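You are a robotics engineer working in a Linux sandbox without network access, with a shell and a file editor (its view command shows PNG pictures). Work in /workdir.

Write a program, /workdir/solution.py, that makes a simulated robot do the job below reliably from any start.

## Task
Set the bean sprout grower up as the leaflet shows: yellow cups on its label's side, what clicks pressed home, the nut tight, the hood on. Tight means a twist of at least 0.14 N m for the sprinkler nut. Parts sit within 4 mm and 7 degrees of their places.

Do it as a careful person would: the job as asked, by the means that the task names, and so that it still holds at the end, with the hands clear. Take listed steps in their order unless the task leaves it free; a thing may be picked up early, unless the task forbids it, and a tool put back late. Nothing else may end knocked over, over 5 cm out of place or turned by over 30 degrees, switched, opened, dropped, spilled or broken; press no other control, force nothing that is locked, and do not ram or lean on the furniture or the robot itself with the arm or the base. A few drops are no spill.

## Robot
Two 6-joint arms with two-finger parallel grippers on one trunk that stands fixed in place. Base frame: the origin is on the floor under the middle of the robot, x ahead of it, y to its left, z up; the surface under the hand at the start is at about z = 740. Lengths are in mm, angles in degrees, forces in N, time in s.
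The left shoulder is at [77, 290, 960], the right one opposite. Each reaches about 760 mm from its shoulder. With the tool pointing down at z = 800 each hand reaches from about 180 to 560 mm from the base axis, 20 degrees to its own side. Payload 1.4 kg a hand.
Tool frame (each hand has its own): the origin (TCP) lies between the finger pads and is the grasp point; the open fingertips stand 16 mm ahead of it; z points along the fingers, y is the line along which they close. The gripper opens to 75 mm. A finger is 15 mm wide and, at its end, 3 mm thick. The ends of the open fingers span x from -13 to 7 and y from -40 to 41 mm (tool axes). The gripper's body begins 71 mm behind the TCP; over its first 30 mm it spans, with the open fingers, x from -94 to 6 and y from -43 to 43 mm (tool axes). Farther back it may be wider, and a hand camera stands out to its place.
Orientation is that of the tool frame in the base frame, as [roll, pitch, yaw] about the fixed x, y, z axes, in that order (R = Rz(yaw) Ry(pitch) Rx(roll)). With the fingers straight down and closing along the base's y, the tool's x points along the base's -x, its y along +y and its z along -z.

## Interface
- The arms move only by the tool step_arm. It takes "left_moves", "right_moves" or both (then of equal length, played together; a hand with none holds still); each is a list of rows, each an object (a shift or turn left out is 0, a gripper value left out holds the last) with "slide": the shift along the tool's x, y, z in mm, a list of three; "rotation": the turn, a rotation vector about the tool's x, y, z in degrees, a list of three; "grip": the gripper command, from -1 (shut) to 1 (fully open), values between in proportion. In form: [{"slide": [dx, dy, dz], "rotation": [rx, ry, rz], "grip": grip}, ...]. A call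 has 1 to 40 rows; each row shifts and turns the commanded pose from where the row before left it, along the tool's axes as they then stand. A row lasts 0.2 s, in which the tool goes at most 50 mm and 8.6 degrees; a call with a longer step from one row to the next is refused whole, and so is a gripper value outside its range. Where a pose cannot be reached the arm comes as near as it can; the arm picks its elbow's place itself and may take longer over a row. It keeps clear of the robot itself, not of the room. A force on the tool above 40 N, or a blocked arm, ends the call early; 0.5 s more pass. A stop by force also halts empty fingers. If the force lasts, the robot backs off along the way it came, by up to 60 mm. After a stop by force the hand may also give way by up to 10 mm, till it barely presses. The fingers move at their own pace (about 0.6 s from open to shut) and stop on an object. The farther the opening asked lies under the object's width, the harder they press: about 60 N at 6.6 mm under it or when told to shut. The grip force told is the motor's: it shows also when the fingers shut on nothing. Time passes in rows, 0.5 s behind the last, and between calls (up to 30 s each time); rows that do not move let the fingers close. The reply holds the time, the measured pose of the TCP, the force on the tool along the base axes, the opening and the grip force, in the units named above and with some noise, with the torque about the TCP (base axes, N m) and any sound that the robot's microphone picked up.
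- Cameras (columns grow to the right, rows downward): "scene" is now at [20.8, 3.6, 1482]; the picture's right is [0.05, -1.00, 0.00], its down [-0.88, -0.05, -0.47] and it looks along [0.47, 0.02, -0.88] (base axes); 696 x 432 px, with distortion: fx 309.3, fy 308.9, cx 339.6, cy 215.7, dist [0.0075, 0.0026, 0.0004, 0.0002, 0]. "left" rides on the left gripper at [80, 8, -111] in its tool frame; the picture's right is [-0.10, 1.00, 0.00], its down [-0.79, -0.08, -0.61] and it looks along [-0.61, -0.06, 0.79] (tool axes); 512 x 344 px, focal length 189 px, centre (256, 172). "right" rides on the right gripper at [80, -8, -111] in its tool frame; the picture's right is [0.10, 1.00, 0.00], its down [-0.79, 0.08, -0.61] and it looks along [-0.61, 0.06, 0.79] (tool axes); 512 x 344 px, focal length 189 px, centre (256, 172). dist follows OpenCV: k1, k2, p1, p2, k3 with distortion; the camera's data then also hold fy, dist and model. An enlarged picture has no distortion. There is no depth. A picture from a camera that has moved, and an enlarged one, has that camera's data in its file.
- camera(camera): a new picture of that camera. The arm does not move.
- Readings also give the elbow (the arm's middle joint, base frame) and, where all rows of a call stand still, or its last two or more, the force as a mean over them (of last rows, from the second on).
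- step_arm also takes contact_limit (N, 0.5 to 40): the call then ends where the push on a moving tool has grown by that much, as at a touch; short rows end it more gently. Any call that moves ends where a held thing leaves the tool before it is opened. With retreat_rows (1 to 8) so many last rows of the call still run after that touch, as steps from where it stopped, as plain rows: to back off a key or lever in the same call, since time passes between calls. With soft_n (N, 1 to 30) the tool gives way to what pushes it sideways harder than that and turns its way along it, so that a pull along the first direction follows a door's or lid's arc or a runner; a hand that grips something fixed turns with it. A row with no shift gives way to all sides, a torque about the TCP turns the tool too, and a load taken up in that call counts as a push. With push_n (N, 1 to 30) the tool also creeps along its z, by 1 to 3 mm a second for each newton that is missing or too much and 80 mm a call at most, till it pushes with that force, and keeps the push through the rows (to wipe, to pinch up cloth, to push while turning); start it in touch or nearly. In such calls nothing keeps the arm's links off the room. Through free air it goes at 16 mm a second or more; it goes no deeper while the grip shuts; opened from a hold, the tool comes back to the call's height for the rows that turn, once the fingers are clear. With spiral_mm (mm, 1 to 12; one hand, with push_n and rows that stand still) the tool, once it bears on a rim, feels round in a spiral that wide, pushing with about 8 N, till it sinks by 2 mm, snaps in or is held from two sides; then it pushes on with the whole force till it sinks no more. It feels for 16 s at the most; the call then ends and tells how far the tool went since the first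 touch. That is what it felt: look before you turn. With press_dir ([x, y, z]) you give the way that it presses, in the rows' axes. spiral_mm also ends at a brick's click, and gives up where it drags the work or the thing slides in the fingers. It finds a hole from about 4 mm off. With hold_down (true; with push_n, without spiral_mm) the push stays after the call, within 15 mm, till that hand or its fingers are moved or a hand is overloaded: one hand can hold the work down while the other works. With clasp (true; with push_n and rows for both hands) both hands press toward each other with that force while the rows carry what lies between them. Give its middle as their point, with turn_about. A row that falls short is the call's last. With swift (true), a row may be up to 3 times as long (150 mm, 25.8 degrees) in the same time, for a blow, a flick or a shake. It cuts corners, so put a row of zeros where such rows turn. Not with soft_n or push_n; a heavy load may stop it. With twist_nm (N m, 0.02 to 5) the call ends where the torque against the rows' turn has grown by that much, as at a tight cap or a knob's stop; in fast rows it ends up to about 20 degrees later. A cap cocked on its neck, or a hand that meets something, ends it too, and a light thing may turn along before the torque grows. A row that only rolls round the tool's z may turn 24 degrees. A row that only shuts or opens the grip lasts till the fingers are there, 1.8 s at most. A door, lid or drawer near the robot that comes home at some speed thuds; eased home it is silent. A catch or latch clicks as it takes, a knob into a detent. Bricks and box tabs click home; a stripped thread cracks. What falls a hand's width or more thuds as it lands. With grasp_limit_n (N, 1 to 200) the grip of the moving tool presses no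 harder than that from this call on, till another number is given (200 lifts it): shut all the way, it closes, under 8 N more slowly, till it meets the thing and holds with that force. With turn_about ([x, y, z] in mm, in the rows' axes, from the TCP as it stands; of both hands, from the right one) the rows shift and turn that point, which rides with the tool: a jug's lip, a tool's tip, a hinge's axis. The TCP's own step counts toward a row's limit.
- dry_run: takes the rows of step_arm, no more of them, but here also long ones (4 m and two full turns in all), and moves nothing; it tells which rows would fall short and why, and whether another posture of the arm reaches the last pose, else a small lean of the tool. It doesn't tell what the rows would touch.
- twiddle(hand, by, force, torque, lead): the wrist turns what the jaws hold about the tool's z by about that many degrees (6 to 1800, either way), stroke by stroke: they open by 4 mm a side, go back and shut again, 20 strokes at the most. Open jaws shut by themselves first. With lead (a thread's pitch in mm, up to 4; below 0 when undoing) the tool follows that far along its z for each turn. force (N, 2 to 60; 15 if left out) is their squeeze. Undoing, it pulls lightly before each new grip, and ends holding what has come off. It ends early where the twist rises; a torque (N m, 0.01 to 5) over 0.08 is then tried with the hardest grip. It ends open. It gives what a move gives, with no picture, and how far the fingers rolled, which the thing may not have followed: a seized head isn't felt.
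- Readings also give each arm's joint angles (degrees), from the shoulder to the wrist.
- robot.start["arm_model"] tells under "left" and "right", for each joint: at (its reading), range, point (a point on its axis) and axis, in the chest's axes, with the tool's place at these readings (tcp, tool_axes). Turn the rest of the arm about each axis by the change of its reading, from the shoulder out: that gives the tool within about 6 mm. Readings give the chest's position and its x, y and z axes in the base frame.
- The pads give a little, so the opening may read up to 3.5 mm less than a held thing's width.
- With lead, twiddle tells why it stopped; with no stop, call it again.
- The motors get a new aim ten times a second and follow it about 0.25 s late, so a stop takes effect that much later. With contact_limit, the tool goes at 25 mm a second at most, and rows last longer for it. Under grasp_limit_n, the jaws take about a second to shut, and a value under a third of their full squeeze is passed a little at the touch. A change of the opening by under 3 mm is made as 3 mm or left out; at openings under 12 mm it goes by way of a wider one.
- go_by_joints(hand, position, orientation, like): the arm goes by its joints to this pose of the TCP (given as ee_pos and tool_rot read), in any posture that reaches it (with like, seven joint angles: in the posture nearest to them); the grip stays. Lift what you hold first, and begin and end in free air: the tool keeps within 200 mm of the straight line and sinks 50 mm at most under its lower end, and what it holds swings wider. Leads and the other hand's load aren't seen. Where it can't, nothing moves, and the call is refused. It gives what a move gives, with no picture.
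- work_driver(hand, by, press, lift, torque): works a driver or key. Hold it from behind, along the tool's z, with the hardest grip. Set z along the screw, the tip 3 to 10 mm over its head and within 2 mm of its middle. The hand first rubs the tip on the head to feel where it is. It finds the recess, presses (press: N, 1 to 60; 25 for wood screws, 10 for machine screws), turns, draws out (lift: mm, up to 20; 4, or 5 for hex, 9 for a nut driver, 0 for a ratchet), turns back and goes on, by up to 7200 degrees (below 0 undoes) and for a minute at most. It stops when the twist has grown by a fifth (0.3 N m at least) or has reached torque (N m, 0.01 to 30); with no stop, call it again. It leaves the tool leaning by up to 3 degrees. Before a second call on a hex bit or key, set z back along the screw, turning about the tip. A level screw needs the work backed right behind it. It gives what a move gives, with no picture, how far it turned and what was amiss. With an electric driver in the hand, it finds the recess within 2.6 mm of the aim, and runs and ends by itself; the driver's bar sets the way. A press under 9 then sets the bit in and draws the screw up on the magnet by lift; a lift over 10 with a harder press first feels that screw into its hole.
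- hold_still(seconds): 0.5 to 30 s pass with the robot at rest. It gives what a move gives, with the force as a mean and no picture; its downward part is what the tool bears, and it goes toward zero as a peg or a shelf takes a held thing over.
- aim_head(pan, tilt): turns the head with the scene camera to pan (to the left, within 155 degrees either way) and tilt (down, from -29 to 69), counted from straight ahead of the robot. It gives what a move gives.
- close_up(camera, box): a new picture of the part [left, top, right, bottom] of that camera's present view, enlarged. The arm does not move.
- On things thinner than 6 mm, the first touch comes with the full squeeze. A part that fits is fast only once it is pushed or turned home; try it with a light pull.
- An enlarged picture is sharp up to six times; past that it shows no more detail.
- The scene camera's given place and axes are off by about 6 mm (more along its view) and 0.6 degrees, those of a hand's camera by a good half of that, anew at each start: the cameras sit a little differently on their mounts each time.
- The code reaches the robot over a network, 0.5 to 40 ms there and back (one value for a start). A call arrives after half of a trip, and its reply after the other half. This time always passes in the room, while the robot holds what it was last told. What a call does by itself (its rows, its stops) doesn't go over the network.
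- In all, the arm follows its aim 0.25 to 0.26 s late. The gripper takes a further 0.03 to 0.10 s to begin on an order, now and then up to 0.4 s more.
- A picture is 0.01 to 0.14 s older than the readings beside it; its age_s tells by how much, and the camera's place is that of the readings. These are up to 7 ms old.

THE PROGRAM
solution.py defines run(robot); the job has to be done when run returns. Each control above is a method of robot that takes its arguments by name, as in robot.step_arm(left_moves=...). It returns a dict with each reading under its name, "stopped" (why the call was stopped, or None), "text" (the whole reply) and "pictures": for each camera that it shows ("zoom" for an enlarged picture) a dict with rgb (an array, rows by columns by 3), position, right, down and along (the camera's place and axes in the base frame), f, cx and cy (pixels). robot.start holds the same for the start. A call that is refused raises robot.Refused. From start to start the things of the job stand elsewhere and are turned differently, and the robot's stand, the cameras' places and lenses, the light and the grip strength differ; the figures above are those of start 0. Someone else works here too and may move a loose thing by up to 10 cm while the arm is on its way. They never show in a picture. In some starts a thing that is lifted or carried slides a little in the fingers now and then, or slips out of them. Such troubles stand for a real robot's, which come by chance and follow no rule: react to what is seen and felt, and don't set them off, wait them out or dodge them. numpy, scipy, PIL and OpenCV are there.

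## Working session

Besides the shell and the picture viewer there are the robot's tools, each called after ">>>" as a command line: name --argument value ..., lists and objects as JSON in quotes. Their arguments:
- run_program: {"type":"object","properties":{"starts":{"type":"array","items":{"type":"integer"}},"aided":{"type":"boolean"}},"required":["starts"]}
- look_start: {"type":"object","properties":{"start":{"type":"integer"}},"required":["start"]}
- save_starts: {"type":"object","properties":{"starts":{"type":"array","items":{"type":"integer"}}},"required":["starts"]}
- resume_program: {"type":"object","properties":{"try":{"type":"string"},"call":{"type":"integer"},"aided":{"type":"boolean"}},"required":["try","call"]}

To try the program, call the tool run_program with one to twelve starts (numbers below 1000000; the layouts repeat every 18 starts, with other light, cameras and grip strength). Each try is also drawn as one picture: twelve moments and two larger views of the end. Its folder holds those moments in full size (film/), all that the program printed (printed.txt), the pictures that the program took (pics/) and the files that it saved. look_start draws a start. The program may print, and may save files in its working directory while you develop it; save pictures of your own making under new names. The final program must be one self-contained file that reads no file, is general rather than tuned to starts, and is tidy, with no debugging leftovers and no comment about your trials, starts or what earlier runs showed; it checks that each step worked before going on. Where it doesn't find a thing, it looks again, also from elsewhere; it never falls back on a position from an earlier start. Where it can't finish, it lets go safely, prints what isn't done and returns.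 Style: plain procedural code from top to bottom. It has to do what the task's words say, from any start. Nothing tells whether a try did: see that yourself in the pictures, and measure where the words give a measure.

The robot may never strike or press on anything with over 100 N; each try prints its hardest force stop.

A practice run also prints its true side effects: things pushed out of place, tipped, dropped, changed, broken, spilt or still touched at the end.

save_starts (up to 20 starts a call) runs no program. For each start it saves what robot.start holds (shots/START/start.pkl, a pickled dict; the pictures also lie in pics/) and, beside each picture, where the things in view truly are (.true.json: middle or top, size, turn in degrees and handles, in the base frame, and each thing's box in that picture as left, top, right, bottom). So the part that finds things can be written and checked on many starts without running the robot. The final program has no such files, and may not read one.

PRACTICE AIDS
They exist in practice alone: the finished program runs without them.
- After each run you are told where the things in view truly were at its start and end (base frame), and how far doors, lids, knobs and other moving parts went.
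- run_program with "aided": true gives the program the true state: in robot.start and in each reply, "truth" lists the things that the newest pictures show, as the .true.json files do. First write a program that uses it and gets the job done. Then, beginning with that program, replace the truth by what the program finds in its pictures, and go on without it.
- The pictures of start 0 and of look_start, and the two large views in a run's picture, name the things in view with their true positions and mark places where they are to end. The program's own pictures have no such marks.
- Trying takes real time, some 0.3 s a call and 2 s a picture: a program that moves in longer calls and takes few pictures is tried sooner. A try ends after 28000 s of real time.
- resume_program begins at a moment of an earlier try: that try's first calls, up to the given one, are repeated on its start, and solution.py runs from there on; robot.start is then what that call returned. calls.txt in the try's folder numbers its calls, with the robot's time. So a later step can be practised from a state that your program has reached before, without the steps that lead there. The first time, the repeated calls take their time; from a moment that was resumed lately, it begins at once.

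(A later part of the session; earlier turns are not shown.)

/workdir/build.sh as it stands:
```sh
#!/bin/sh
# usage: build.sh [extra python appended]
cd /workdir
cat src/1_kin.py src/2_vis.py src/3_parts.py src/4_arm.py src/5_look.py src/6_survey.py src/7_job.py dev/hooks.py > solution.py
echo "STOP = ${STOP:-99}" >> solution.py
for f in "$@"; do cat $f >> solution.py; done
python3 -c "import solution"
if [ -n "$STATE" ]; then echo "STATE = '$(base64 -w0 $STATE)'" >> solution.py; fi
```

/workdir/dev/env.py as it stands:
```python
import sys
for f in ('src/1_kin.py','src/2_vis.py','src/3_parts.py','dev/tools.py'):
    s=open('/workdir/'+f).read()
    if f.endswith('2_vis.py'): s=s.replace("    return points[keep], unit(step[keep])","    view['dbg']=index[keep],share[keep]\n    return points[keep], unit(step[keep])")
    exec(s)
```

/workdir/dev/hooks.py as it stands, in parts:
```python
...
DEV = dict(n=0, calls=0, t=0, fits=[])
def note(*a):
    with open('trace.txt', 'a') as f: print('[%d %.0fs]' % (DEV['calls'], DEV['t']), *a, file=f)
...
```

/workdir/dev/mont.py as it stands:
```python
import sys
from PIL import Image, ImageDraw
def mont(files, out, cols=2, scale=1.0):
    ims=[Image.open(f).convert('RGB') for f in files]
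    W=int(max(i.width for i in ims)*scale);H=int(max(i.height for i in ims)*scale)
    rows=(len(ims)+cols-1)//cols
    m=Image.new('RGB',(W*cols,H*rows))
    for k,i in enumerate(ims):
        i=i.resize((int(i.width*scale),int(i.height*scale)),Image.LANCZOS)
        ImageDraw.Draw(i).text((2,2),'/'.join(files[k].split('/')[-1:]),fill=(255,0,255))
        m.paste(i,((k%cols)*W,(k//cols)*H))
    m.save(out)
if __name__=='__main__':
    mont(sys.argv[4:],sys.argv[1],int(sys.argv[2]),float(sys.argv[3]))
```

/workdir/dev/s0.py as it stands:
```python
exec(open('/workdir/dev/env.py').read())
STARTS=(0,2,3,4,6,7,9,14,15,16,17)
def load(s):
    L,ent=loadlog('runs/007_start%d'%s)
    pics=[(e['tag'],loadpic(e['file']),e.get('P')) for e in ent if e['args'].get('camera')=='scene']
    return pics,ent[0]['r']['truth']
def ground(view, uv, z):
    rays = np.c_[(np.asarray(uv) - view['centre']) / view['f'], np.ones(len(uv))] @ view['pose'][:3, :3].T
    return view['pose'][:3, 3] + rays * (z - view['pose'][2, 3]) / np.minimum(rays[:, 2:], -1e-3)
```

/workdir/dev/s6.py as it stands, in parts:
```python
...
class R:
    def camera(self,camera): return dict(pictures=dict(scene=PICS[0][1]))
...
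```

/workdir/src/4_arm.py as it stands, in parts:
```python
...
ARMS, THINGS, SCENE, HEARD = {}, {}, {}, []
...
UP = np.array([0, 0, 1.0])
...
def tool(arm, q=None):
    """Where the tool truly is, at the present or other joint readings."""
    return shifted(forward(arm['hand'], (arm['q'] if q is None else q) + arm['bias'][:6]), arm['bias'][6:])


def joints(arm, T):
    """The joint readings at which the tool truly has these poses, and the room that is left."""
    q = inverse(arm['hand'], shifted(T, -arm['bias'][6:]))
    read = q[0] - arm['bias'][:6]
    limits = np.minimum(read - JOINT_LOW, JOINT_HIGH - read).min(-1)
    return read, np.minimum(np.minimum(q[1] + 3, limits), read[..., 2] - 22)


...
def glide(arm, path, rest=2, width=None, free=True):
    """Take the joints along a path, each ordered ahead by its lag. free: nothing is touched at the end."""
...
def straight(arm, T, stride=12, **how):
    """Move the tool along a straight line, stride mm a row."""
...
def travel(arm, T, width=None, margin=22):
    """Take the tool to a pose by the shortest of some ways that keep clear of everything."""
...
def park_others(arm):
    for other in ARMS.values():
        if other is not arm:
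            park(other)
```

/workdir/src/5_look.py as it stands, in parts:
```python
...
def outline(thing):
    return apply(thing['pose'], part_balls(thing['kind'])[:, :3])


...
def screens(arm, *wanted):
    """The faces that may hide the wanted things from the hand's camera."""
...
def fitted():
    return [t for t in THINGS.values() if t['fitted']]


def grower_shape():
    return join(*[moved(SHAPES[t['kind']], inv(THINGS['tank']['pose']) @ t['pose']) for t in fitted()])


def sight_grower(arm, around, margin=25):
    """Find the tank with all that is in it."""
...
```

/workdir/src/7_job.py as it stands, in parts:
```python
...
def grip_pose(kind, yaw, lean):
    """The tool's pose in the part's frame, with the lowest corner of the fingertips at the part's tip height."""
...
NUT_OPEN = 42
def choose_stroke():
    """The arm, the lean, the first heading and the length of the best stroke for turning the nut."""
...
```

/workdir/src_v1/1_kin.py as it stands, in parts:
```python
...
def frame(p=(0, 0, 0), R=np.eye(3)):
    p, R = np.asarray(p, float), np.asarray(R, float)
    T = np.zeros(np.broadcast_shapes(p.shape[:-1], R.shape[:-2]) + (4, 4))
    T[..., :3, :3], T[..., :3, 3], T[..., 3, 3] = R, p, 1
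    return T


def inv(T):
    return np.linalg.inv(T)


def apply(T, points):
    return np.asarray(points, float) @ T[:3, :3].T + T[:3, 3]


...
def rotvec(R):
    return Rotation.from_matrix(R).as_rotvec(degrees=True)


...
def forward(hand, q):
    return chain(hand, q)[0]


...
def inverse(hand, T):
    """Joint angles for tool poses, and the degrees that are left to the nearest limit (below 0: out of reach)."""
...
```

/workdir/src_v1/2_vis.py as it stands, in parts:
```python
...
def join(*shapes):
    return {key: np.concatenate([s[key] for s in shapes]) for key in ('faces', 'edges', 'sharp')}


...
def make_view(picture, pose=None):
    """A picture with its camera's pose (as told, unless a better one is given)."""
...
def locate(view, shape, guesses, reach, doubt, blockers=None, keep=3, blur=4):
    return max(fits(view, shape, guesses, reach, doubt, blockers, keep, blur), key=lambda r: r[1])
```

```bash
cd /workdir && cat runs/029_start16/printed.txt | head; grep -n -B9 "TROUBLE.*between" runs/029_start16/trace.txt | sed -E 's/ +/ /g' | cut -c1-170
```

```text
pump: the pump is not between the fingers
far right weight: the weight is not between the fingers
nut: the nut and the cross are not seen on the riser
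nut: the nut and the cross are not seen on the riser
nut: no hand can take the nut
nut: no hand can take the nut
nut: the nut is not between the fingers
nut: the nut is not between the fingers
nut: the nut is not between the fingers
Not done: nut, hood
85-[79 105s] checkpoint drain cap
86-[79 105s] ===== pump
87-[79 105s] grip left pump lean 50 yaw 330 330 cost 263 116 116
88-[79 105s] grip right pump lean -35 yaw 0 0 cost inf inf inf
89-[79 105s] travel right [ 230. -480. 1020.] len 629 lack 0.0
90-[80 112s] travel left [703.41 302.66 800.04] len 561 lack 0.0
91-[82 117s] v039 sight 0.65 [ 4.5 -9.45 -1.29] [0.28 0.95 0.74] [3.99 5.58 3.61 1.15 1.12 2.07]
92-[82 117s] chi 5.5
93-[84 119s] v040 near 0.04 [-2.04 -2.32 -1.43] [22.99 5.8 2.16]
94:[84 119s] TROUBLE the pump is not between the fingers
--
445-[364 486s] grip left weight lean 35 yaw 320 330 cost 114 25 82
446-[364 486s] grip right weight lean 35 yaw 65 35 cost 113 25 82
447-[364 486s] grip left weight lean 35 yaw 155 330 cost 241 152 82
448-[364 486s] grip right weight lean 35 yaw 45 35 cost 158 70 82
449-[364 486s] travel left [ 230. 480. 1020.] len 517 lack 0.0
450-[365 493s] travel right [374.55 35.43 811.09] len 587 lack 0.0
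451-[367 500s] v162 sight 0.72 [-2.7 3.55 1.1 ] [0.03 0.22 3.15] [3.83 3.88 2.8 1.09 1.09 2.06]
452-[367 500s] chi 2.4
453-[369 502s] v163 near 0.20 [1.85 1.42 4.28] [ -2.62 -14.62 -5.7 ]
454:[369 502s] TROUBLE the weight is not between the fingers
--
1080-[989 1536s] stock missing [] tank [525, 45, 776] 1; cap [525, -3, 767] 1; deck [526, 46, 806] 1; green cup [566, 87, 811] 1; green cup' [566, 4, 810] 1; yellow cup [
1081-[989 1536s] grip left nut lean -35 yaw 0 0 cost inf inf inf
1082-[989 1536s] grip right nut lean -35 yaw 0 0 cost inf inf inf
1083-[989 1536s] move left nut 162 (np.int64(70), 20, np.int64(50), 12, np.float64(92.72195018537151)) [411.41 212.15 768.82]
1084-[989 1536s] move right nut inf None None
1085-[989 1536s] travel left [216.27 633.37 795.86] len 275 lack 0.0
1086-[991 1548s] v329 sight 0.46 [-13.58 2.42 1.8 ] [-4.96 -1.37 0.8 ] [4.77 3.76 4.88 4.03 4.03 2.07]
1087-[991 1548s] chi 10.4
1088-[993 1550s] v330 near 0.08 [-2.43 -1.65 -3.17] [-0.23 -1.2 -8.99]
1089:[993 1550s] TROUBLE the nut is not between the fingers
--
1096-[1002 1560s] stock missing [] tank [525, 45, 776] 1; cap [525, -3, 767] 1; deck [526, 46, 806] 1; green cup [566, 87, 811] 1; green cup' [566, 4, 810] 1; yellow cup 
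1097-[1002 1560s] grip left nut lean -35 yaw 0 0 cost inf inf inf
1098-[1002 1560s] grip right nut lean -35 yaw 0 0 cost inf inf inf
1099-[1002 1560s] move left nut 171 (np.int64(70), 20, np.int64(50), 12, np.float64(101.50457870783389)) [411.41 212.15 768.82]
1100-[1002 1560s] move right nut inf None None
1101-[1002 1560s] travel left [216.28 630.6 795.9 ] len 273 lack 0.0
1102-[1004 1572s] v335 sight 0.47 [-1.08 -5.16 2.07] [-4.87 -1.78 -1.54] [4.47 3.75 4.83 4.04 4.04 2.1 ]
1103-[1004 1572s] chi 3.5
1104-[1006 1574s] v336 near 0.09 [ 2.19 -0.78 -4.16] [-2.61 -1.22 -9.15]
1105:[1006 1574s] TROUBLE the nut is not between the fingers
--
1112-[1015 1583s] stock missing [] tank [525, 45, 776] 1; cap [525, -3, 767] 1; deck [526, 46, 806] 1; green cup [566, 87, 811] 1; green cup' [566, 4, 810] 1; yellow cup 
1113-[1015 1583s] grip left nut lean -35 yaw 0 0 cost inf inf inf
1114-[1015 1583s] grip right nut lean -35 yaw 0 0 cost inf inf inf
1115-[1015 1583s] move left nut 157 (np.int64(70), 20, np.int64(50), 12, np.float64(87.4128621523916)) [352.75 95.08 768.82]
1116-[1015 1583s] move right nut inf None None
1117-[1015 1583s] travel left [216.2 632.37 795.94] len 273 lack 0.0
1118-[1017 1595s] v341 sight 0.47 [-9.23 10.34 -0.94] [-5.11 -1.78 -3.43] [4.4 3.74 4.81 4.04 4.05 2.12]
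1119-[1017 1595s] chi 12.3
1120-[1019 1597s] v342 near 0.07 [ 1.84 -0.89 -4.68] [-1.71 -1.51 -8.44]
1121:[1019 1597s] TROUBLE the nut is not between the fingers
```

```bash
cd /workdir && cat > dev/x1.py <<'EOF'

def tighten():
    arm, lean, first, length = choose_stroke()
    park_others(arm)
    start = grip_pose('nut', first - 18, lean)
    travel(arm, frame(THINGS['nut']['pose'][:3, 3]) @ start @ frame([0, 0, -40]), NUT_OPEN)
    sight_grower(arm, outline(THINGS['tank']))
    tank = THINGS['tank']
    for yaw, up in ((-50, 35), (-79, 35), (-50, 35), (-10, 35)):
        T = frame(THINGS['nut']['pose'][:3, 3] + up * UP) @ grip_pose('nut', yaw, lean)
        t0 = arm['robot'].hold_still(seconds=0.5)['t']
        straight(arm, T, rest=0, free=False)
        r = DEV['reply']
        note('AIM', arm['aim'], forward('left', arm['aim'])[:3, 3], 'READ', r['left_ee_pos'], 'took %.2f' % (r['t'] - t0))
        views = []
        for k in range(7):
            r = arm['robot'].camera(camera='left')
            views.append((r['t'] - t0, r['left_ee_pos'], r['pictures']['left']))
            time.sleep(0.1)
        for t, pos, pic in views:
            view = make_view(pic)
            q = inverse('left', view['pose'] @ inv(arm['told_mount']))[0]
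            view['pose'] = tool(arm, q) @ arm['mount']
            T, score, _ = locate(view, grower_shape(), [tank['pose'] @ frame(d) for d in ([0,0,0],[0,0,-15],[0,0,15])], 35, [8, 8, 8, 2, 2, 2], screens(arm, *fitted()), 3, 3)
            D = T @ inv(tank['pose']); n = THINGS['nut']['pose'][:3, 3]
            note('DRY %.2f' % t, pos, 'score %.2f' % score, apply(D, n) - n, rotvec(D[:3, :3]), pic.get('age_s'))
    raise SystemExit
def advance(step, done):
    try: tighten()
    except SystemExit: done[step] = 1
def clear_hands(): pass
EOF
STOP=14 STATE=runs/029_start16/state_0588_nuton.pkl ./build.sh dev/x1.py
```

```text
(no output)
```

>>> resume_program --try "029_start16" --call 588

```text
start 16: the program crashed; ended at 883 s after 6 calls; force stops 0; side effects: none; picture: runs/034_start16/film.png
truly, at the start (base frame, mm): cup deck middle [530.0, 275.0, 764.0], turned -90.0 degrees; soybean cup middle [428.0, 451.0, 776.0], turned 107.0 degrees; bean weight middle [292.0, 229.0, 762.0], turned 5.0 degrees; soybean cup middle [375.0, -108.0, 776.0], turned -118.0 degrees; bean weight middle [329.0, 147.0, 764.0], turned 135.0 degrees; mung bean cup middle [355.0, -200.0, 776.0], turned -90.0 degrees; bean weight middle [395.0, 60.0, 764.0], turned 100.0 degrees; mung bean cup middle [396.0, 346.0, 776.0], turned -118.0 degrees; bean weight middle [355.0, -26.0, 764.0], turned -90.0 degrees; sprinkler cross middle [355.0, -305.0, 762.0], turned -90.0 degrees; smoked hood middle [530.0, -172.0, 813.0], turned -90.0 degrees; drain cap middle [571.0, -322.0, 759.0], turned -36.0 degrees; water pump middle [745.0, 306.0, 755.0], turned -147.0 degrees; riser pipe middle [500.0, 412.0, 802.0], turned -90.0 degrees; sprinkler nut middle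 [524.0, -345.0, 756.0], turned -99.0 degrees; grey sprouter board middle [470.0, 50.0, 754.0], turned -90.0 degrees
truly, at the end (base frame, mm): cup deck middle [530.0, 51.0, 804.0], turned -90.0 degrees; soybean cup middle [489.0, 92.0, 809.0], turned 66.0 degrees; bean weight middle [492.0, 12.0, 837.0], turned -93.0 degrees; soybean cup middle [491.0, 12.0, 809.0], turned -98.0 degrees; bean weight middle [490.0, 91.0, 837.0], turned 140.0 degrees; mung bean cup middle [571.0, 10.0, 809.0], turned -57.0 degrees; bean weight middle [572.0, 9.0, 837.0], turned 115.0 degrees; mung bean cup middle [570.0, 91.0, 809.0], turned -97.0 degrees; bean weight middle [570.0, 92.0, 837.0], turned -60.0 degrees; sprinkler cross middle [531.0, 50.0, 862.0], turned -88.0 degrees; smoked hood middle [530.0, -172.0, 813.0], turned -90.0 degrees; riser pipe middle [530.0, 50.0, 829.0], turned -130.0 degrees; sprinkler nut middle [530.0, 50.0, 882.0], turned -48.0 degrees; sprouter tank middle [530.0, 50.0, 774.0], turned -90.0 degrees; grey sprouter board middle [470.0, 50.0, 754.0], turned -90.0 degrees; sprouter leaflet middle [770.0, 11.0, 873.0], turned -93.0 degrees
Traceback (most recent call last):
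  File "solution.py", line 1744, in run
    advance(step, done)
    ~~~~~~~^^^^^^^^^^^^
  File "solution.py", line 1853, in advance
    try: tighten()
         ~~~~~~~^^
  File "solution.py", line 1842, in tighten
    views.append((r['t'] - t0, r['left_ee_pos'], r['pictures']['left']))
                  ~^^^^^
KeyError: 't'
```

```bash
cd /workdir && cat runs/034*/trace.txt | cut -c1-250 | grep -v -E "chi|travel" | sed -E 's/ +/ /g'
```

```text
[588 0s] ===== nut
[591 878s] v001 sight 0.53 [ 0.44 -1.34 -0.94] [ 0.13 0.31 -0.09] [3. 3.04 2.74 0.49 0.51 0.68]
[593 883s] AIM [-25.47 47.45 52.44 55.87 -11.35 -18.38] [527.47 56.34 919.94] READ [528.8, 55.6, 928.2] took 3.20
```

```bash
cd /workdir && sed -i "s/views.append((r\['t'\] - t0, r\['left_ee_pos'\], r\['pictures'\]\['left'\]))/views.append((k, r['pictures']['left']['position'], r['pictures']['left']))/" dev/x1.py && STOP=14 STATE=runs/029_start16/state_0588_nuton.pkl ./build.sh dev/x1.py
```

```text
(no output)
```

>>> resume_program --try "029_start16" --call 588

```text
start 16: the program ran to its end; ended at 904 s after 39 calls; force stops 0; side effects: none; picture: runs/035_start16/film.png
truly, at the start (base frame, mm): cup deck middle [530.0, 275.0, 764.0], turned -90.0 degrees; soybean cup middle [428.0, 451.0, 776.0], turned 107.0 degrees; bean weight middle [292.0, 229.0, 762.0], turned 5.0 degrees; soybean cup middle [375.0, -108.0, 776.0], turned -118.0 degrees; bean weight middle [329.0, 147.0, 764.0], turned 135.0 degrees; mung bean cup middle [355.0, -200.0, 776.0], turned -90.0 degrees; bean weight middle [395.0, 60.0, 764.0], turned 100.0 degrees; mung bean cup middle [396.0, 346.0, 776.0], turned -118.0 degrees; bean weight middle [355.0, -26.0, 764.0], turned -90.0 degrees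; sprinkler cross middle [355.0, -305.0, 762.0], turned -90.0 degrees; smoked hood middle [530.0, -172.0, 813.0], turned -90.0 degrees; drain cap middle [571.0, -322.0, 759.0], turned -36.0 degrees; water pump middle [745.0, 306.0, 755.0], turned -147.0 degrees; riser pipe middle [500.0, 412.0, 802.0], turned -90.0 degrees; sprinkler nut middle [524.0, -345.0, 756.0], turned -99.0 degrees; grey sprouter board middle [470.0, 50.0, 754.0], turned -90.0 degrees
truly, at the end (base frame, mm): cup deck middle [530.0, 51.0, 804.0], turned -90.0 degrees; soybean cup middle [489.0, 92.0, 809.0], turned 66.0 degrees; bean weight middle [492.0, 12.0, 837.0], turned -93.0 degrees; soybean cup middle [491.0, 12.0, 809.0], turned -98.0 degrees; bean weight middle [490.0, 91.0, 837.0], turned 140.0 degrees; mung bean cup middle [571.0, 10.0, 809.0], turned -57.0 degrees; bean weight middle [572.0, 9.0, 837.0], turned 115.0 degrees; mung bean cup middle [570.0, 91.0, 809.0], turned -97.0 degrees; bean weight middle [570.0, 92.0, 837.0], turned -60.0 degrees; sprinkler cross middle [531.0, 50.0, 862.0], turned -88.0 degrees; smoked hood middle [530.0, -172.0, 813.0], turned -90.0 degrees; riser pipe middle [530.0, 50.0, 829.0], turned -130.0 degrees; sprinkler nut middle [530.0, 50.0, 882.0], turned -48.0 degrees; sprouter tank middle [530.0, 50.0, 774.0], turned -90.0 degrees; grey sprouter board middle [470.0, 50.0, 754.0], turned -90.0 degrees; sprouter leaflet middle [770.0, 11.0, 873.0], turned -93.0 degrees
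```

```bash
cd /workdir && cat runs/035*/trace.txt | cut -c1-250 | grep -v -E "chi|travel" | sed -E 's/ +/ /g'
```

```text
[588 0s] ===== nut
[591 878s] v001 sight 0.52 [ 0.27 -1.04 -0.76] [0.25 0.23 0.32] [3. 3.05 2.74 0.49 0.51 0.68]
[593 883s] AIM [-25.54 47.29 52.94 55.94 -11.21 -18.22] [525.35 56.9 918.47] READ [526.5, 56.1, 925.7] took 3.10
[600 883s] DRY 0.00 [447.4 150.2 987.7] score 0.61 [-0.7 1.41 -0.63] [-0.41 0.4 -0.87] 0.052
[600 883s] DRY 1.00 [447.4 150.9 988. ] score 0.59 [-0.02 1.2 -0.22] [-0.46 0.48 -0.66] 0.028
[600 883s] DRY 2.00 [447.5 151.1 988. ] score 0.59 [ 0.26 1.05 -0.52] [-0.5 0.43 -0.62] 0.025
[600 883s] DRY 3.00 [447.4 151.3 988.1] score 0.59 [ 0.22 1.2 -0.4 ] [-0.57 0.45 -0.61] 0.054
[600 883s] DRY 4.00 [447.4 151.2 988.2] score 0.59 [ 0.4 1.14 -0.28] [-0.57 0.47 -0.6 ] 0.051
[600 883s] DRY 5.00 [447.4 151.2 988.2] score 0.59 [ 0.32 1.06 -0.27] [-0.49 0.42 -0.62] 0.037
[600 883s] DRY 6.00 [447.5 151.3 988.2] score 0.60 [ 0.4 1.17 -0.18] [-0.47 0.49 -0.56] 0.024
[602 890s] AIM [-23.4 61.55 25.29 79.1 -23.56 -48.45] [526.14 58.81 919.81] READ [528.3, 57.1, 926.5] took 1.90
[609 890s] DRY 0.00 [507.1 178.1 987.8] score 0.48 [-14.13 4.55 -24.72] [ 0.75 2.24 -0.23] 0.03
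[609 890s] DRY 1.00 [507.3 178.7 985.1] score 0.47 [-16.76 6.21 -27.43] [ 0.48 1.99 -0.39] 0.05
[609 890s] DRY 2.00 [507.2 179.1 985. ] score 0.39 [-22.58 6.55 -28.41] [ 1.01 0.37 -0.1 ] 0.036
[609 890s] DRY 3.00 [507.6 178.8 985.5] score 0.47 [-14.44 5. -24.91] [0.9 2.55 0.19] 0.033
[609 890s] DRY 4.00 [507.5 178.9 985.2] score 0.51 [-12.41 6.4 -18.69] [ 0.33 2.93 -0.6 ] 0.052
[609 890s] DRY 5.00 [507.6 178.9 985.3] score 0.51 [ -9.58 6.1 -12.8 ] [ 0.12 2.2 -0.31] 0.039
[609 890s] DRY 6.00 [507.6 179. 985.3] score 0.51 [-6.13 4.62 -8.73] [ 0.51 1.78 -0.04] 0.025
[611 896s] AIM [-25.88 44.95 54.31 54.46 -9.89 -17.04] [527.11 55.85 932.95] READ [522.8, 58.9, 919.9] took 1.70
[618 896s] DRY 0.00 [448.4 155. 983.8] score 0.34 [15.22 -5.34 33.65] [ 0.84 -0.91 -0.33] 0.032
[618 896s] DRY 1.00 [445.9 155.3 981.2] score 0.36 [13.16 -5.92 24.29] [-0.21 0.42 -0.35] 0.029
[618 896s] DRY 2.00 [444.4 155.9 979.6] score 0.46 [12.85 -5.49 18.69] [-1.58 -1.72 0.33] 0.025
[618 896s] DRY 3.00 [444.4 155.8 979.8] score 0.49 [10.32 -3.79 16.37] [-1.14 -1.6 0.5 ] 0.035
[618 896s] DRY 4.00 [444.7 155.4 979.9] score 0.56 [ 6.86 -3.82 11.11] [-1.36 -1.23 -0.26] 0.031
[618 896s] DRY 5.00 [444.7 155.4 979.9] score 0.57 [ 3.6 -3.16 6.19] [-1.14 -0.61 -0.8 ] 0.028
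[618 896s] DRY 6.00 [444.6 155.4 979.8] score 0.60 [ 0.63 -2.14 3.06] [-0.65 -0.41 -0.73] 0.047
[620 903s] AIM [-29.79 46.32 54.79 54.08 11.64 21.47] [526.08 53.88 918.99] READ [526.4, 55.2, 923.0] took 2.40
[627 903s] DRY 0.00 [406. 78.5 983.8] score 0.58 [-0.48 -0.85 -0.07] [-0.07 0.04 -0.28] 0.034
[627 903s] DRY 1.00 [405.5 77.7 983.4] score 0.57 [-0.88 -0.84 -0.2 ] [-0.09 -0.17 -0.26] 0.044
[627 903s] DRY 2.00 [405.6 77.4 983.5] score 0.57 [-0.5 -0.71 -0.01] [-0.12 0.01 -0.37] 0.04
[627 903s] DRY 3.00 [405.4 77.3 983.5] score 0.57 [-0.74 -0.56 0.21] [-0.22 0.19 -0.49] 0.037
[627 903s] DRY 4.00 [405.4 77.2 983.5] score 0.56 [-0.74 -0.25 0.17] [-0.4 0.25 -0.54] 0.047
[627 903s] DRY 5.00 [405.4 77.2 983.5] score 0.56 [-0.78 -0.26 0.26] [-0.39 0.25 -0.55] 0.033
[627 903s] DRY 6.00 [405.4 77.2 983.5] score 0.57 [-0.76 -0.18 0.18] [-0.42 0.24 -0.5 ] 0.03
```

```bash
cd /workdir && cat > dev/x1.py <<'EOF'

def tighten():
    arm, lean, first, length = choose_stroke()
    park_others(arm)
    start = grip_pose('nut', first - 18, lean)
    travel(arm, frame(THINGS['nut']['pose'][:3, 3]) @ start @ frame([0, 0, -40]), NUT_OPEN)
    sight_grower(arm, outline(THINGS['tank']))
    tank = THINGS['tank']
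    straight(arm, frame(THINGS['nut']['pose'][:3, 3] + 60 * UP) @ grip_pose('nut', -28, lean))
    base = joints(arm, frame(THINGS['nut']['pose'][:3, 3] + 75 * UP) @ grip_pose('nut', -28, lean))[0]
    base = base + np.array([0, 0, 1, -1, 0, 0]) * 0
    def at(q3): return base + np.array([0, -0.55, 1, -0.45, 0, 0]) * (q3 - base[2])
    for q3, per in ((70, 3), (45, 7), (70, 7), (36, 7), (70, 7), (25, 7), (70, 7), (25, 2), (70, 2), (100, 7), (70, 7)):
        arm['robot'].hold_still(seconds=1.5)
        path = np.linspace(arm['q'], at(q3), 2 + int(abs(q3 - arm['q'][2]) / per))[1:]
        glide(arm, path, rest=0, free=False)
        view = make_view(arm['robot'].camera(camera='left')['pictures']['left'])
        q = inverse('left', view['pose'] @ inv(arm['told_mount']))[0]
        view['pose'] = tool(arm, q) @ arm['mount']
        T, score, _ = locate(view, grower_shape(), [tank['pose'] @ frame(d) for d in ([0,0,0],[0,0,-15],[0,0,15])], 35, [8, 8, 8, 2, 2, 2], screens(arm, *fitted()), 3, 3)
        D = T @ inv(tank['pose']); n = THINGS['nut']['pose'][:3, 3]
        note('DRY', q3, per, 'score %.2f' % score, apply(D, n) - n, rotvec(D[:3, :3]), arm['aim'] - arm['q'])
    raise SystemExit
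def advance(step, done):
    try: tighten()
    except SystemExit: done[step] = 1
def clear_hands(): pass
EOF
STOP=14 STATE=runs/029_start16/state_0588_nuton.pkl ./build.sh dev/x1.py
```

```text
(no output)
```

>>> resume_program --try "029_start16" --call 588

```text
start 16: the program ran to its end; ended at 933 s after 37 calls; force stops 0; side effects: none; picture: runs/036_start16/film.png
truly, at the start (base frame, mm): cup deck middle [530.0, 275.0, 764.0], turned -90.0 degrees; soybean cup middle [428.0, 451.0, 776.0], turned 107.0 degrees; bean weight middle [292.0, 229.0, 762.0], turned 5.0 degrees; soybean cup middle [375.0, -108.0, 776.0], turned -118.0 degrees; bean weight middle [329.0, 147.0, 764.0], turned 135.0 degrees; mung bean cup middle [355.0, -200.0, 776.0], turned -90.0 degrees; bean weight middle [395.0, 60.0, 764.0], turned 100.0 degrees; mung bean cup middle [396.0, 346.0, 776.0], turned -118.0 degrees; bean weight middle [355.0, -26.0, 764.0], turned -90.0 degrees; sprinkler cross middle [355.0, -305.0, 762.0], turned -90.0 degrees; smoked hood middle [530.0, -172.0, 813.0], turned -90.0 degrees; drain cap middle [571.0, -322.0, 759.0], turned -36.0 degrees; water pump middle [745.0, 306.0, 755.0], turned -147.0 degrees; riser pipe middle [500.0, 412.0, 802.0], turned -90.0 degrees; sprinkler nut middle [524.0, -345.0, 756.0], turned -99.0 degrees; grey sprouter board middle [470.0, 50.0, 754.0], turned -90.0 degrees
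truly, at the end (base frame, mm): cup deck middle [530.0, 51.0, 804.0], turned -90.0 degrees; soybean cup middle [489.0, 92.0, 809.0], turned 66.0 degrees; bean weight middle [492.0, 12.0, 837.0], turned -93.0 degrees; soybean cup middle [491.0, 12.0, 809.0], turned -98.0 degrees; bean weight middle [490.0, 91.0, 837.0], turned 140.0 degrees; mung bean cup middle [571.0, 10.0, 809.0], turned -57.0 degrees; bean weight middle [572.0, 9.0, 837.0], turned 115.0 degrees; mung bean cup middle [570.0, 91.0, 809.0], turned -97.0 degrees; bean weight middle [570.0, 92.0, 837.0], turned -60.0 degrees; sprinkler cross middle [531.0, 50.0, 862.0], turned -88.0 degrees; smoked hood middle [530.0, -172.0, 813.0], turned -90.0 degrees; riser pipe middle [530.0, 50.0, 829.0], turned -130.0 degrees; sprinkler nut middle [530.0, 50.0, 882.0], turned -48.0 degrees; sprouter tank middle [530.0, 50.0, 774.0], turned -90.0 degrees; grey sprouter board middle [470.0, 50.0, 754.0], turned -90.0 degrees; sprouter leaflet middle [770.0, 11.0, 873.0], turned -93.0 degrees
```

```bash
cd /workdir && cat runs/036*/trace.txt | cut -c1-250 | grep -v -E "chi|travel" | sed -E 's/ +/ /g'
```

```text
[588 0s] ===== nut
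[591 878s] v001 sight 0.53 [ 0.01 -0.98 -0.76] [0.16 0.18 0.26] [3. 3.04 2.74 0.49 0.51 0.68]
[595 886s] DRY 70 3 score 0.59 [0.06 1.98 1.7 ] [-0.54 -0.23 -0.21] [-0.03 -1.38 0.47 -0.88 -0.15 -0.16]
[598 890s] DRY 45 7 score 0.62 [-0.2 0.47 -2.05] [0.25 0.43 0.01] [-0.12 1.03 -0.17 0.6 0.82 0.82]
[601 893s] DRY 70 7 score 0.60 [-0.4 0.96 1.26] [-0.55 -0.68 -0.51] [-0.18 -1.57 0.87 -1.8 0.88 0.71]
[604 897s] DRY 36 7 score 0.57 [-1.61 1.12 -5.05] [ 0.55 0.79 -0.08] [-0.14 1.19 0.09 0.88 0.75 -0.26]
[607 901s] DRY 70 7 score 0.57 [-0.73 1.13 1.3 ] [-0.38 -0.18 -0.51] [-0.17 -1.18 0.45 -0.78 0.53 0.73]
[610 906s] DRY 25 7 score 0.39 [ -9.5 8.1 -40.88] [ 0.78 -0.55 -0.51] [-0.05 0.17 0.35 -0.07 -0.73 0.47]
[613 910s] DRY 70 7 score 0.29 [11.12 -5.44 10.48] [-0.11 -0.17 -0.46] [-0.12 -1.9 0.8 -1.9 -0.46 -0.25]
[616 918s] DRY 25 2 score 0.55 [ 1.98 -1.81 0.91] [-0.09 0.33 -0.4 ] [-0.07 1.9 -2.68 1.54 -0.36 -0.17]
[619 925s] DRY 70 2 score 0.59 [0.35 1.69 0.73] [-0.96 -0.27 -0.63] [-0.24 -1.69 0.79 -0.88 -0.11 0.02]
[622 929s] DRY 100 7 score 0.59 [ 0.4 -0.2 1.51] [-0.36 -0.22 -0.44] [-0.25 -1.19 0.53 -1.14 0.77 1.01]
[625 933s] DRY 70 7 score 0.58 [-1.28 1.64 -0.08] [-0.27 -0.05 -0.52] [-0.12 1.21 -0.92 1.26 0.71 0.74]
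```

```bash
cd /workdir
ls shots | tr '\n' ' '; ls shots/4 shots/4/pics; python3 -c "
import json
d=json.load(open('shots/3/pics/000_scene.true.json'))
print(json.dumps(d)[:1500])"; ls runs | grep ^007; cat dev/s6.py
```

```text
0 1 10 11 12 13 14 15 16 17 2 3 4 5 6 7 8 9 shots/4:
pics
start.pkl

shots/4/pics:
000_left.json
000_left.png
000_left.true.json
000_right.json
000_right.png
000_right.true.json
000_scene.json
000_scene.png
000_scene.true.json
{"time_s": 0.0, "things": [{"name": "cup deck", "centre": [430.0, 225.0, 764.0], "size": [159.0, 159.0, 30.0], "yaw": -90.0, "tilt": 0, "foot_top_z": [749.0, 779.0], "box": [268, 150, 332, 203]}, {"name": "soybean cup", "centre": [302.0, 496.0, 767.0], "size": [58.0, 58.0, 55.0], "yaw": 22.0, "tilt": 0, "foot_top_z": [740.0, 795.0], "box": [190, 179, 211, 203]}, {"name": "bean weight", "centre": [211.0, 149.0, 764.0], "size": [46.0, 46.0, 31.0], "yaw": 101.0, "tilt": 0, "foot_top_z": [749.0, 780.0], "box": [297, 239, 314, 255]}, {"name": "soybean cup", "centre": [255.0, -160.0, 776.0], "size": [58.0, 58.0, 55.0], "yaw": -90.0, "tilt": 0, "foot_top_z": [749.0, 804.0], "box": [410, 241, 437, 266]}, {"name": "bean weight", "centre": [255.0, 78.0, 764.0], "size": [46.0, 46.0, 31.0], "yaw": -90.0, "tilt": 0, "foot_top_z": [749.0, 780.0], "box": [326, 229, 342, 246]}, {"name": "mung bean cup", "centre": [255.0, -250.0, 776.0], "size": [58.0, 58.0, 55.0], "yaw": -90.0, "tilt": 0, "foot_top_z": [749.0, 804.0], "box": [444, 248, 473, 273]}, {"name": "bean weight", "centre": [255.0, 1.0, 764.0], "size": [46.0, 46.0, 31.0], "yaw": -90.0, "tilt": 0, "foot_top_z": [749.0, 780.0], "box": [353, 235, 369, 251]}, {"name": "mung bean cup", "centre": [336.0, 402.0, 776.0], "size": [58.0, 58.0, 55.0], "yaw": -180.0, "tilt": 0, "foot_top_z":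 [749.0, 804.0], "box": [219, 173, 244, 197]}, {"name": "bean weight", "centre": [191.0, -84.0, 762.0], "size": [46.0, 46.0, 31.0], "yaw": -148.0, "tilt": 22,
007_start0
007_start14
007_start15
007_start16
007_start17
007_start2
007_start3
007_start4
007_start6
007_start7
007_start9
exec(open('/workdir/dev/s0.py').read())
import time
exec(open('src/4_arm.py').read()); exec(open('src/5_look.py').read()); exec(open('src/6_survey.py').read())
LOG=[];IMS=[]
def show(tag,view,items,blockers,score,*more):
    LOG.append(tag)
    if VERB: print('      ',tag,'%.2f'%score,*more)
    if VERB: IMS.append((overlay(view,items,1,0.8,blockers),'%s %.2f'%(tag,score)))
def note(*a): print(*a)
def scene_view(points,margin):
    best=None; LOG.append('pic')
    for t,p,_ in PICS:
        v=make_view(p,SCENE['pose']) if False else dict(f=p['f'],centre=np.array([p['cx'],p['cy']]),size=np.array(p['rgb'].shape[1::-1]))
        seen=apply(inv(SCENE['pose']),points); uv=pixels(v,seen); pad=0.55*margin*v['f']/seen[:,2:]
        if margin==0: ok=t=='tile'; key=-np.abs(uv.mean(0)-v['size']/2).sum()
        else: ok=(uv-pad>0).all() and (uv+pad<v['size']).all(); key=v['f']-0.3*np.abs(uv.mean(0)-v['size']/2).sum()
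        if ok and (best is None or key>best[0]): best=key,p
    p=best[1] if best else PICS[0][1]
    if margin and margin<90 and len(points)==1 and p['f']<1000: p=dict(p,rgb=p['rgb']*0)
    return make_view(p,SCENE['pose'])
class R:
    def camera(self,camera): return dict(pictures=dict(scene=PICS[0][1]))
K = {'cup deck': 'deck', 'soybean cup': 'yellow cup', 'mung bean cup': 'green cup', 'bean weight': 'weight', 'sprinkler cross': 'cross','smoked hood': 'hood', 'drain cap': 'cap', 'water pump': 'pump', 'riser pipe': 'riser', 'sprinkler nut': 'nut'}
VERB='v' in sys.argv
for s in [int(a) for a in sys.argv[1:] if a!='v'] or STARTS:
    PICS,truth=load(s); THINGS.clear(); SCENE.clear(); SCENE['robot']=R(); LOG.clear(); t0=time.time()
    add('robot',frame()); add('table',frame([500,0,TABLE]))
    survey(0.55)
    B=[t for t in truth if t['name']=='riser pipe'][0]['centre']; B=np.array([B[0]-30,B[1]-362,749]); F=frame(B)@inv(THINGS['board']['pose'])
    out=[]
    for t in truth:
        if t['name'] in K and named(K[t['name']]):
            c=min(named(K[t['name']]),key=lambda o:np.linalg.norm(centre(o)-t['centre'])); e=apply(F,centre(c))-t['centre']
            if np.abs(e).max()>3.5 or abs(tilt(c['pose'])-t['tilt'])>5: out.append('%s %s tilt %.0f/%.0f'%(c['name'],e.round(0),tilt(c['pose']),t['tilt']))
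    print(s,'board off',(THINGS['board']['pose'][:3,3]-B).round(1),'%.2f'%heading(THINGS['board']['pose']),'tank',((F@THINGS['tank']['pose'])[:3,3]-B).round(1),'%.1f'%heading(F@THINGS['tank']['pose']),'missing',missing(),'pics',LOG.count('pic'),'%.0fs'%(time.time()-t0),'\n    ',out,flush=True)
if VERB: IMS=[x for x in IMS if x[1].split()[0] in os.environ.get("K",x[1]).split()]; sheet([i[97:337,178:518] for i,_ in IMS],"/tmp/a.png",4,[l for _,l in IMS])
```

```bash
cd /workdir && python3 - <<'EOF'
import json,glob
K = {'cup deck': 'deck', 'soybean cup': 'Y', 'mung bean cup': 'G', 'bean weight': 'W', 'sprinkler cross': 'cross','smoked hood': 'hood', 'drain cap': 'cap', 'water pump': 'pump', 'riser pipe': 'riser', 'sprinkler nut': 'nut','sprouter tank':'TANK'}
for s in range(18):
    T={}
    for cam in ('scene','left','right'):
        for t in json.load(open('shots/%d/pics/000_%s.true.json'%(s,cam)))['things']:
            T[(t['name'],tuple(t['centre']))]=t
    B=[t for t in T.values() if t['name']=='sprouter tank'][0]['centre']
    out=[]
    for t in T.values():
        if t['name'] in K:
            out.append('%s(%d,%d%s%s)'%(K[t['name']],t['centre'][0],t['centre'][1],' t%d'%t['tilt'] if t['tilt'] else '', ' y%d'%t['yaw'] if K[t['name']] in ('cross','deck','hood','pump') and t['yaw']!=-90 else ''))
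    print(s,' '.join(sorted(out)), 'MISSING' if len(out)<16 else '')
EOF
```

```text
Traceback (most recent call last):
  File "<stdin>", line 8, in <module>
IndexError: list index out of range
```

```bash
cd /workdir && cat > dev/layouts.py <<'EOF'
import json,glob
K = {'cup deck': 'deck', 'soybean cup': 'yellow cup', 'mung bean cup': 'green cup', 'bean weight': 'weight', 'sprinkler cross': 'cross','smoked hood': 'hood', 'drain cap': 'cap', 'water pump': 'pump', 'riser pipe': 'riser', 'sprinkler nut': 'nut'}
def layout(s):
    T={}
    for cam in ('scene','left','right'):
        for t in json.load(open('/workdir/shots/%d/pics/000_%s.true.json'%(s,cam)))['things']:
            T[(t['name'],tuple(t['centre']))]=t
    return list(T.values())
if __name__=='__main__':
  for s in range(18):
    L=layout(s); out=[]
    for t in L:
        if t['name'] in K:
            k=K[t['name']]
            out.append('%s(%d,%d%s%s)'%({'yellow cup':'Y','green cup':'G','weight':'W'}.get(k,k),t['centre'][0],t['centre'][1],' t%d'%t['tilt'] if t['tilt'] else '', ' y%d'%t['yaw'] if k in ('cross','deck','hood') and t['yaw']!=-90 else ''))
    print(s,' '.join(o for o in sorted(out) if not o.startswith(('riser','deck','hood')) or ' ' in o), 'N%d'%len(out) if len(out)<15 else '', set(t['name'] for t in L if t['name'] not in K) if s==0 else '')
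EOF
python3 dev/layouts.py
```

```text
0 G(305,240) G(306,-241) W(243,77 t24) W(255,2) W(305,-76) W(305,155) Y(287,322) Y(329,-155) cap(515,-393) cross(305,-355) nut(450,-389) pump(505,402)  {'grey sprouter board'}
1 G(265,291) G(287,-250) W(216,-71) W(255,1) W(255,78) W(257,168) Y(255,-160) Y(322,474) cap(340,-355) cross(255,-355) nut(470,-392) pump(588,330)  
2 G(255,-200) G(255,238) W(190,109 t20) W(206,38) W(207,-115) W(255,-26) Y(248,512) Y(290,-107) cap(378,-436 t90) cross(255,-305) nut(447,-303) pump(276,320)  
3 G(255,-250) G(336,402) W(191,-84 t22) W(211,149) W(255,1) W(255,78) Y(255,-160) Y(302,496) cap(487,-431 t90) cross(255,-355) nut(335,-420 t35) pump(510,381)  
4 G(255,340) G(290,-145) W(201,245) W(227,176) W(255,101) W(288,25) Y(255,-60) Y(268,502) cap(441,-296) cross(255,-255) nut(509,-304) pump(575,385)  
5 G(286,460) G(305,-250) W(261,84) W(287,-79) W(305,155) W(347,15) Y(305,-160) Y(440,475) cap(547,-409) cross(305,-355) nut(566,-353) pump(574,348)  
6 G(405,-250) G(405,240) W(375,152) W(379,74) W(404,-90) W(405,1) Y(405,-160) Y(432,363) cap(662,-402) cross(405,-355) deck(552,195 y-95) nut(561,-405) pump(661,387)  
7 G(305,-300) G(332,436) W(240,122 t20) W(243,0 t25) W(277,-124) W(336,20) Y(296,243) Y(305,-210) cap(569,-413) cross(305,-405) nut(513,-470 t37) pump(451,429)  
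8 G(255,-250) G(255,240) W(208,77) W(215,-45) W(244,168) W(291,-3) Y(286,468) Y(288,-171) cap(356,-356) cross(255,-355) nut(446,-377) pump(392,426 t14)  
9 G(255,-350) G(255,140) W(255,-176) W(255,-99) W(288,-15) W(306,67) Y(255,-260) Y(304,370) cap(454,-535 t90) cross(255,-455) nut(386,-521 t16) pump(467,272)  
10 G(355,-250) G(360,219) W(289,89 t20) W(340,-4) W(375,85) W(378,-84) Y(334,343) Y(355,-160) cap(440,-404) cross(355,-355) nut(606,-394) pump(442,433 t16)  
11 G(355,-250) G(440,381) W(291,150 t22) W(335,-5) W(355,-76) W(355,78) Y(346,256) Y(353,-148) cap(536,-408) cross(355,-355) nut(599,-378) pump(354,364)  
12 G(294,202) G(305,-300) W(242,28 t23) W(279,-115) W(315,-47) W(344,108) Y(305,-210) Y(380,320) cap(403,-426) cross(305,-405) nut(522,-423) pump(604,309 t17)  
13 G(255,-250) G(305,225) W(213,-8) W(255,155) W(292,-79) W(299,61) Y(255,-160) Y(311,369) cap(348,-391) cross(255,-355) nut(476,-421 t16) pump(598,379)  
14 G(305,-300) G(305,190) W(277,-126) W(279,-37) W(344,113) W(348,37) Y(305,-210) Y(373,439) cap(502,-438) cross(305,-405) nut(556,-458) pump(603,321 t16)  
15 G(355,-300) G(439,318) W(291,-51 t21) W(328,137) W(355,28) W(386,-51) Y(348,258) Y(366,-183) cap(502,-504 t180) cross(355,-405) nut(550,-470 t37) pump(420,411)  
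16 G(355,-200) G(396,346) W(292,229 t23) W(329,147) W(355,-26) W(395,60) Y(375,-108) Y(428,451) cap(571,-322) cross(355,-305) nut(524,-345) pump(745,306)  
17 G(355,-200) G(442,481 t14) W(304,2) W(313,271) W(355,128) W(371,-34) Y(338,365) Y(355,-110) cap(583,-313) cross(355,-305) nut(590,-371 t33) pump(737,425)  
```

```bash
cd /workdir && for r in 029_start2 029_start4 029_start7 029_start16; do echo == $r; grep -E "\] v[0-9]+ (weight|nut|cap|pump|cup|cross|riser) .*depth" runs/$r/trace.txt | sed -E 's/ +/ /g; s/\[ /[/g; s/^\[[0-9]+ [0-9]+s\] //' | awk '{ if ($3>0.36 && ($3<0.66 || $0 !~ /tilt 0 /)) print }' | cut -c1-80 | tr '\n' ';' | cut -c1-3000; echo; done
```

```text
== 029_start2
v017 weight 0.83 [196.62 105.44 747.5 ] tilt 19 depth -4.9;v021 cap 0.88 [381.95 -448.48 750.94] tilt 90 depth -1.3;v091 weight 0.82 [196.06 105.34 747.9 ] tilt 19 depth -4.9;v179 weight 0.40 [747.46 -656.03 770.51] tilt 13 depth 0.0;v181 weight 0.64 [332.17 -105.62 761.26] tilt 34 depth -30.7;v186 weight 0.83 [195.5 105.3 747.92] tilt 18 depth -4.9;v187 nut 0.43 [463.09 744.07 751.3 ] tilt 59 depth -1.0;v196 weight 0.78 [649.44 -467.62 747.18] tilt 18 depth 8.8;v198 weight 0.39 [681.49 -743.8 747.61] tilt 20 depth -8.3;v200 weight 0.41 [829.44 -669.93 748.63] tilt 23 depth -6.7;v209 weight 0.83 [195.54 105.33 747.77] tilt 18 depth -4.9;v210 nut 0.43 [463.32 751.08 750.98] tilt 59 depth -7.8;v220 weight 0.72 [648.54 -446.97 747.23] tilt 18 depth 9.2;v222 weight 0.38 [695.43 -718.24 792.55] tilt 119 depth 0.0;v224 weight 0.44 [825.94 -646.85 748.75] tilt 24 depth -5.3;v231 weight 0.83 [195.58 105.35 747.63] tilt 18 depth -4.9;v232 nut 0.43 [463.2 748.71 751.17] tilt 59 depth -6.4;v241 weight 0.81 [644.23 -452.92 747.17] tilt 18 depth 8.5;v253 weight 0.83 [195.53 105.32 747.83] tilt 18 depth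 -4.9;

== 029_start4
v013 weight 0.52 [214.99 250.82 750.03] tilt 0 depth -4.7;v018 weight 0.63 [452.73 627.59 758.74] tilt 60 depth 1.3;

== 029_start7
v013 weight 0.89 [246.05 -1.24 749.54] tilt 25 depth -4.9;v015 weight 0.87 [241.02 121.39 747.93] tilt 20 depth -5.5;v016 weight 0.65 [274.38 -125.02 750.17] tilt 0 depth -9.3;v018 nut 0.82 [510.06 -465.19 747.05] tilt 37 depth -1.2;v019 cap 0.50 [567.19 -413.24 748.95] tilt 0 depth -0.7;v120 weight 0.93 [244.53 -1.34 748.57] tilt 23 depth -4.9;v121 weight 0.88 [239.62 121.26 748.15] tilt 19 depth -6.2;v123 weight 0.65 [274.59 -125.11 750.04] tilt 0 depth -8.7;v124 nut 0.85 [509.85 -465.42 747.31] tilt 35 depth -2.2;v125 cup 0.69 [290.26 417.22 763.51] tilt 65 depth -11.7;

== 029_start16
v016 weight 0.74 [294.04 225.7 749.38] tilt 23 depth -7.1;v018 nut 0.48 [255.81 632.43 757.13] tilt 107 depth -4.3;v052 weight 0.74 [293.95 225.69 749.33] tilt 23 depth -7.1;v054 nut 0.48 [238.1 630.75 752.7 ] tilt 73 depth 0.9;v170 weight 0.75 [293.09 225.9 748.21] tilt 22 depth -6.5;v173 nut 0.48 [255.83 632.51 757. ] tilt 107 depth -1.2;v293 nut 0.48 [255.83 632.81 756.9 ] tilt 107 depth 5.0;v295 nut 0.43 [409.12 729.4 759.04] tilt 125 depth 5.9;v300 nut 0.56 [876.41 -78.29 748.6 ] tilt 42 depth 7.5;v308 nut 0.45 [558.41 772.52 750.44] tilt 53 depth -4.4;v310 nut 0.46 [875.76 -80.14 748.19] tilt 41 depth -4.4;v314 nut 0.47 [250.21 183.64 755.11] tilt 95 depth 10.2;v315 nut 0.41 [491.87 798.32 750.84] tilt 57 depth -1.9;v316 nut 0.52 [424.25 77.41 811.36] tilt 70 depth -46.3;v319 nut 0.56 [640.78 -536.7 780.64] tilt 92 depth 0.0;v322 nut 0.43 [873.84 153.56 1140.18] tilt 0 depth 0.0;v324 nut 0.65 [671.37 467.28 1081.44] tilt 90 depth 0.0;v328 nut 0.46 [255.84 632.51 756.98] tilt 107 depth -1.2;v334 nut 0.48 [255.83 632.52 757.05] tilt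 107 depth -2.7;v340 nut 0.48 [255.76 632.84 757.04] tilt 107 depth 9.7;
```

```bash
cd /workdir && cat > /tmp/a.py <<'EOF'
import os; os.chdir('/workdir')
exec(open('dev/env.py').read())
for f in ('4_arm','5_look','6_survey'): exec(open('src/%s.py'%f).read())
ims=[];lab=[]
for run,ns in (('029_start2',(181,196,220,241,187,183)),('029_start4',(13,18)),('029_start7',(16,19,125)),('029_start16',(18,300,316,319,324))):
    for n in ns:
        f=glob.glob('runs/%s/v%03d_*.jpg'%(run,n))[0]; ims.append(f)
os.system('python3 dev/mont.py /tmp/m.png 4 0.42 '+' '.join(ims))
EOF
python3 /tmp/a.py
```

```text
(no output)
```

View /tmp/m.png

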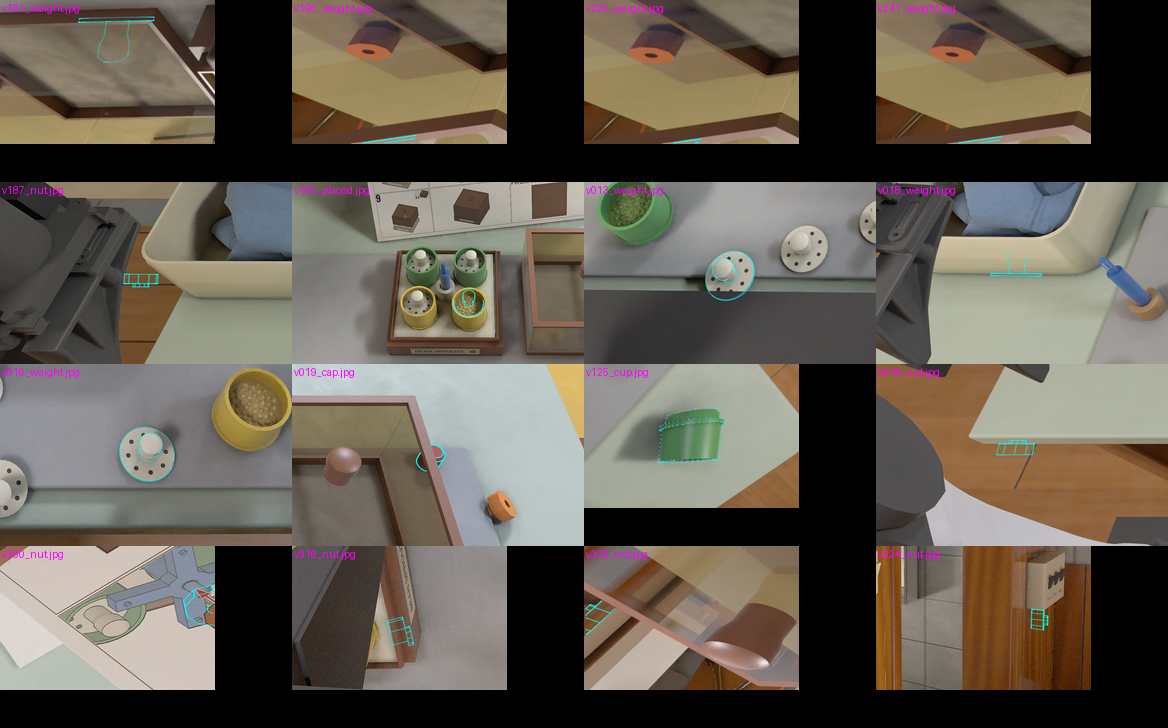

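```bash
cd /workdir && grep -n -B12 -A3 "fell short" runs/029_start2/trace.txt | sed -E 's/ +/ /g' | cut -c1-230 | grep -v chi | head -24; python3 -c "
import pickle
s=pickle.load(open('shots/2/start.pkl','rb')); print(s['text'][:1200] if 'text' in s else s.keys())" | cut -c1-300 | tail -8
```

```text
201-[174 240s] grip right green cup lean 25 yaw 70 45 cost 50 25 25
202-[174 240s] grip left green cup lean 20 yaw 290 5 cost 52 25 27
203-[174 240s] grip right green cup lean 25 yaw 60 45 cost 53 27 25
204-[174 240s] travel left [ 230. 480. 1020.] len 494 lack 0.0
205-[175 246s] travel right [250.55 214.92 834.45] len 727 lack 0.0
206-[177 255s] v077 sight 0.83 [1.33 1.42 3.66] [0.56 0.33 0.64] [4.18 4.08 2.99 1.12 1.1 2.06]
208-[179 256s] v078 near 0.78 [0.14 0.29 0.38] [ 3.7 -0.96 -5.47]
209-[180 258s] miss [1.03 0.18 0.05]
210-[181 260s] width 53.3
211-[183 262s] v079 load 0.77 [ 0.48 0.09 -0.37] [-0.07 -0.15 0.07] [0.09 0.09 0.16 0.68 0.12 1.36] 53.3 16.3
212-[183 262s] travel right [471.42 84.26 864.71] len 337 lack 5.3
213:[184 266s] TROUBLE the right arm fell short
214-[184 266s] ===== far left cup
215-[188 270s] travel right [258.1 232.79 822.36] len 306 lack 0.0
216-[193 280s] travel right [ 230. -480. 1020.] len 732 lack 0.0
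right_moment: [0.03, 0.0, 0.01]
right_width: 75.0
right_finger_force: 0.0
right_joint angles: [42.5, 14.3, 0.0, 79.3, 86.6, 89.4, 41.9]
right_elbow: [122.9, -243.1, 1216.1]
chest position: [-0.0, -0.1, 960.0]
chest axes: [[1.0, -0.0004, 0.0], [0.0004, 1.0, 0.0], [0.0, 0.0, 1.0]]
head pan, tilt: [9.7, 65.6]
```

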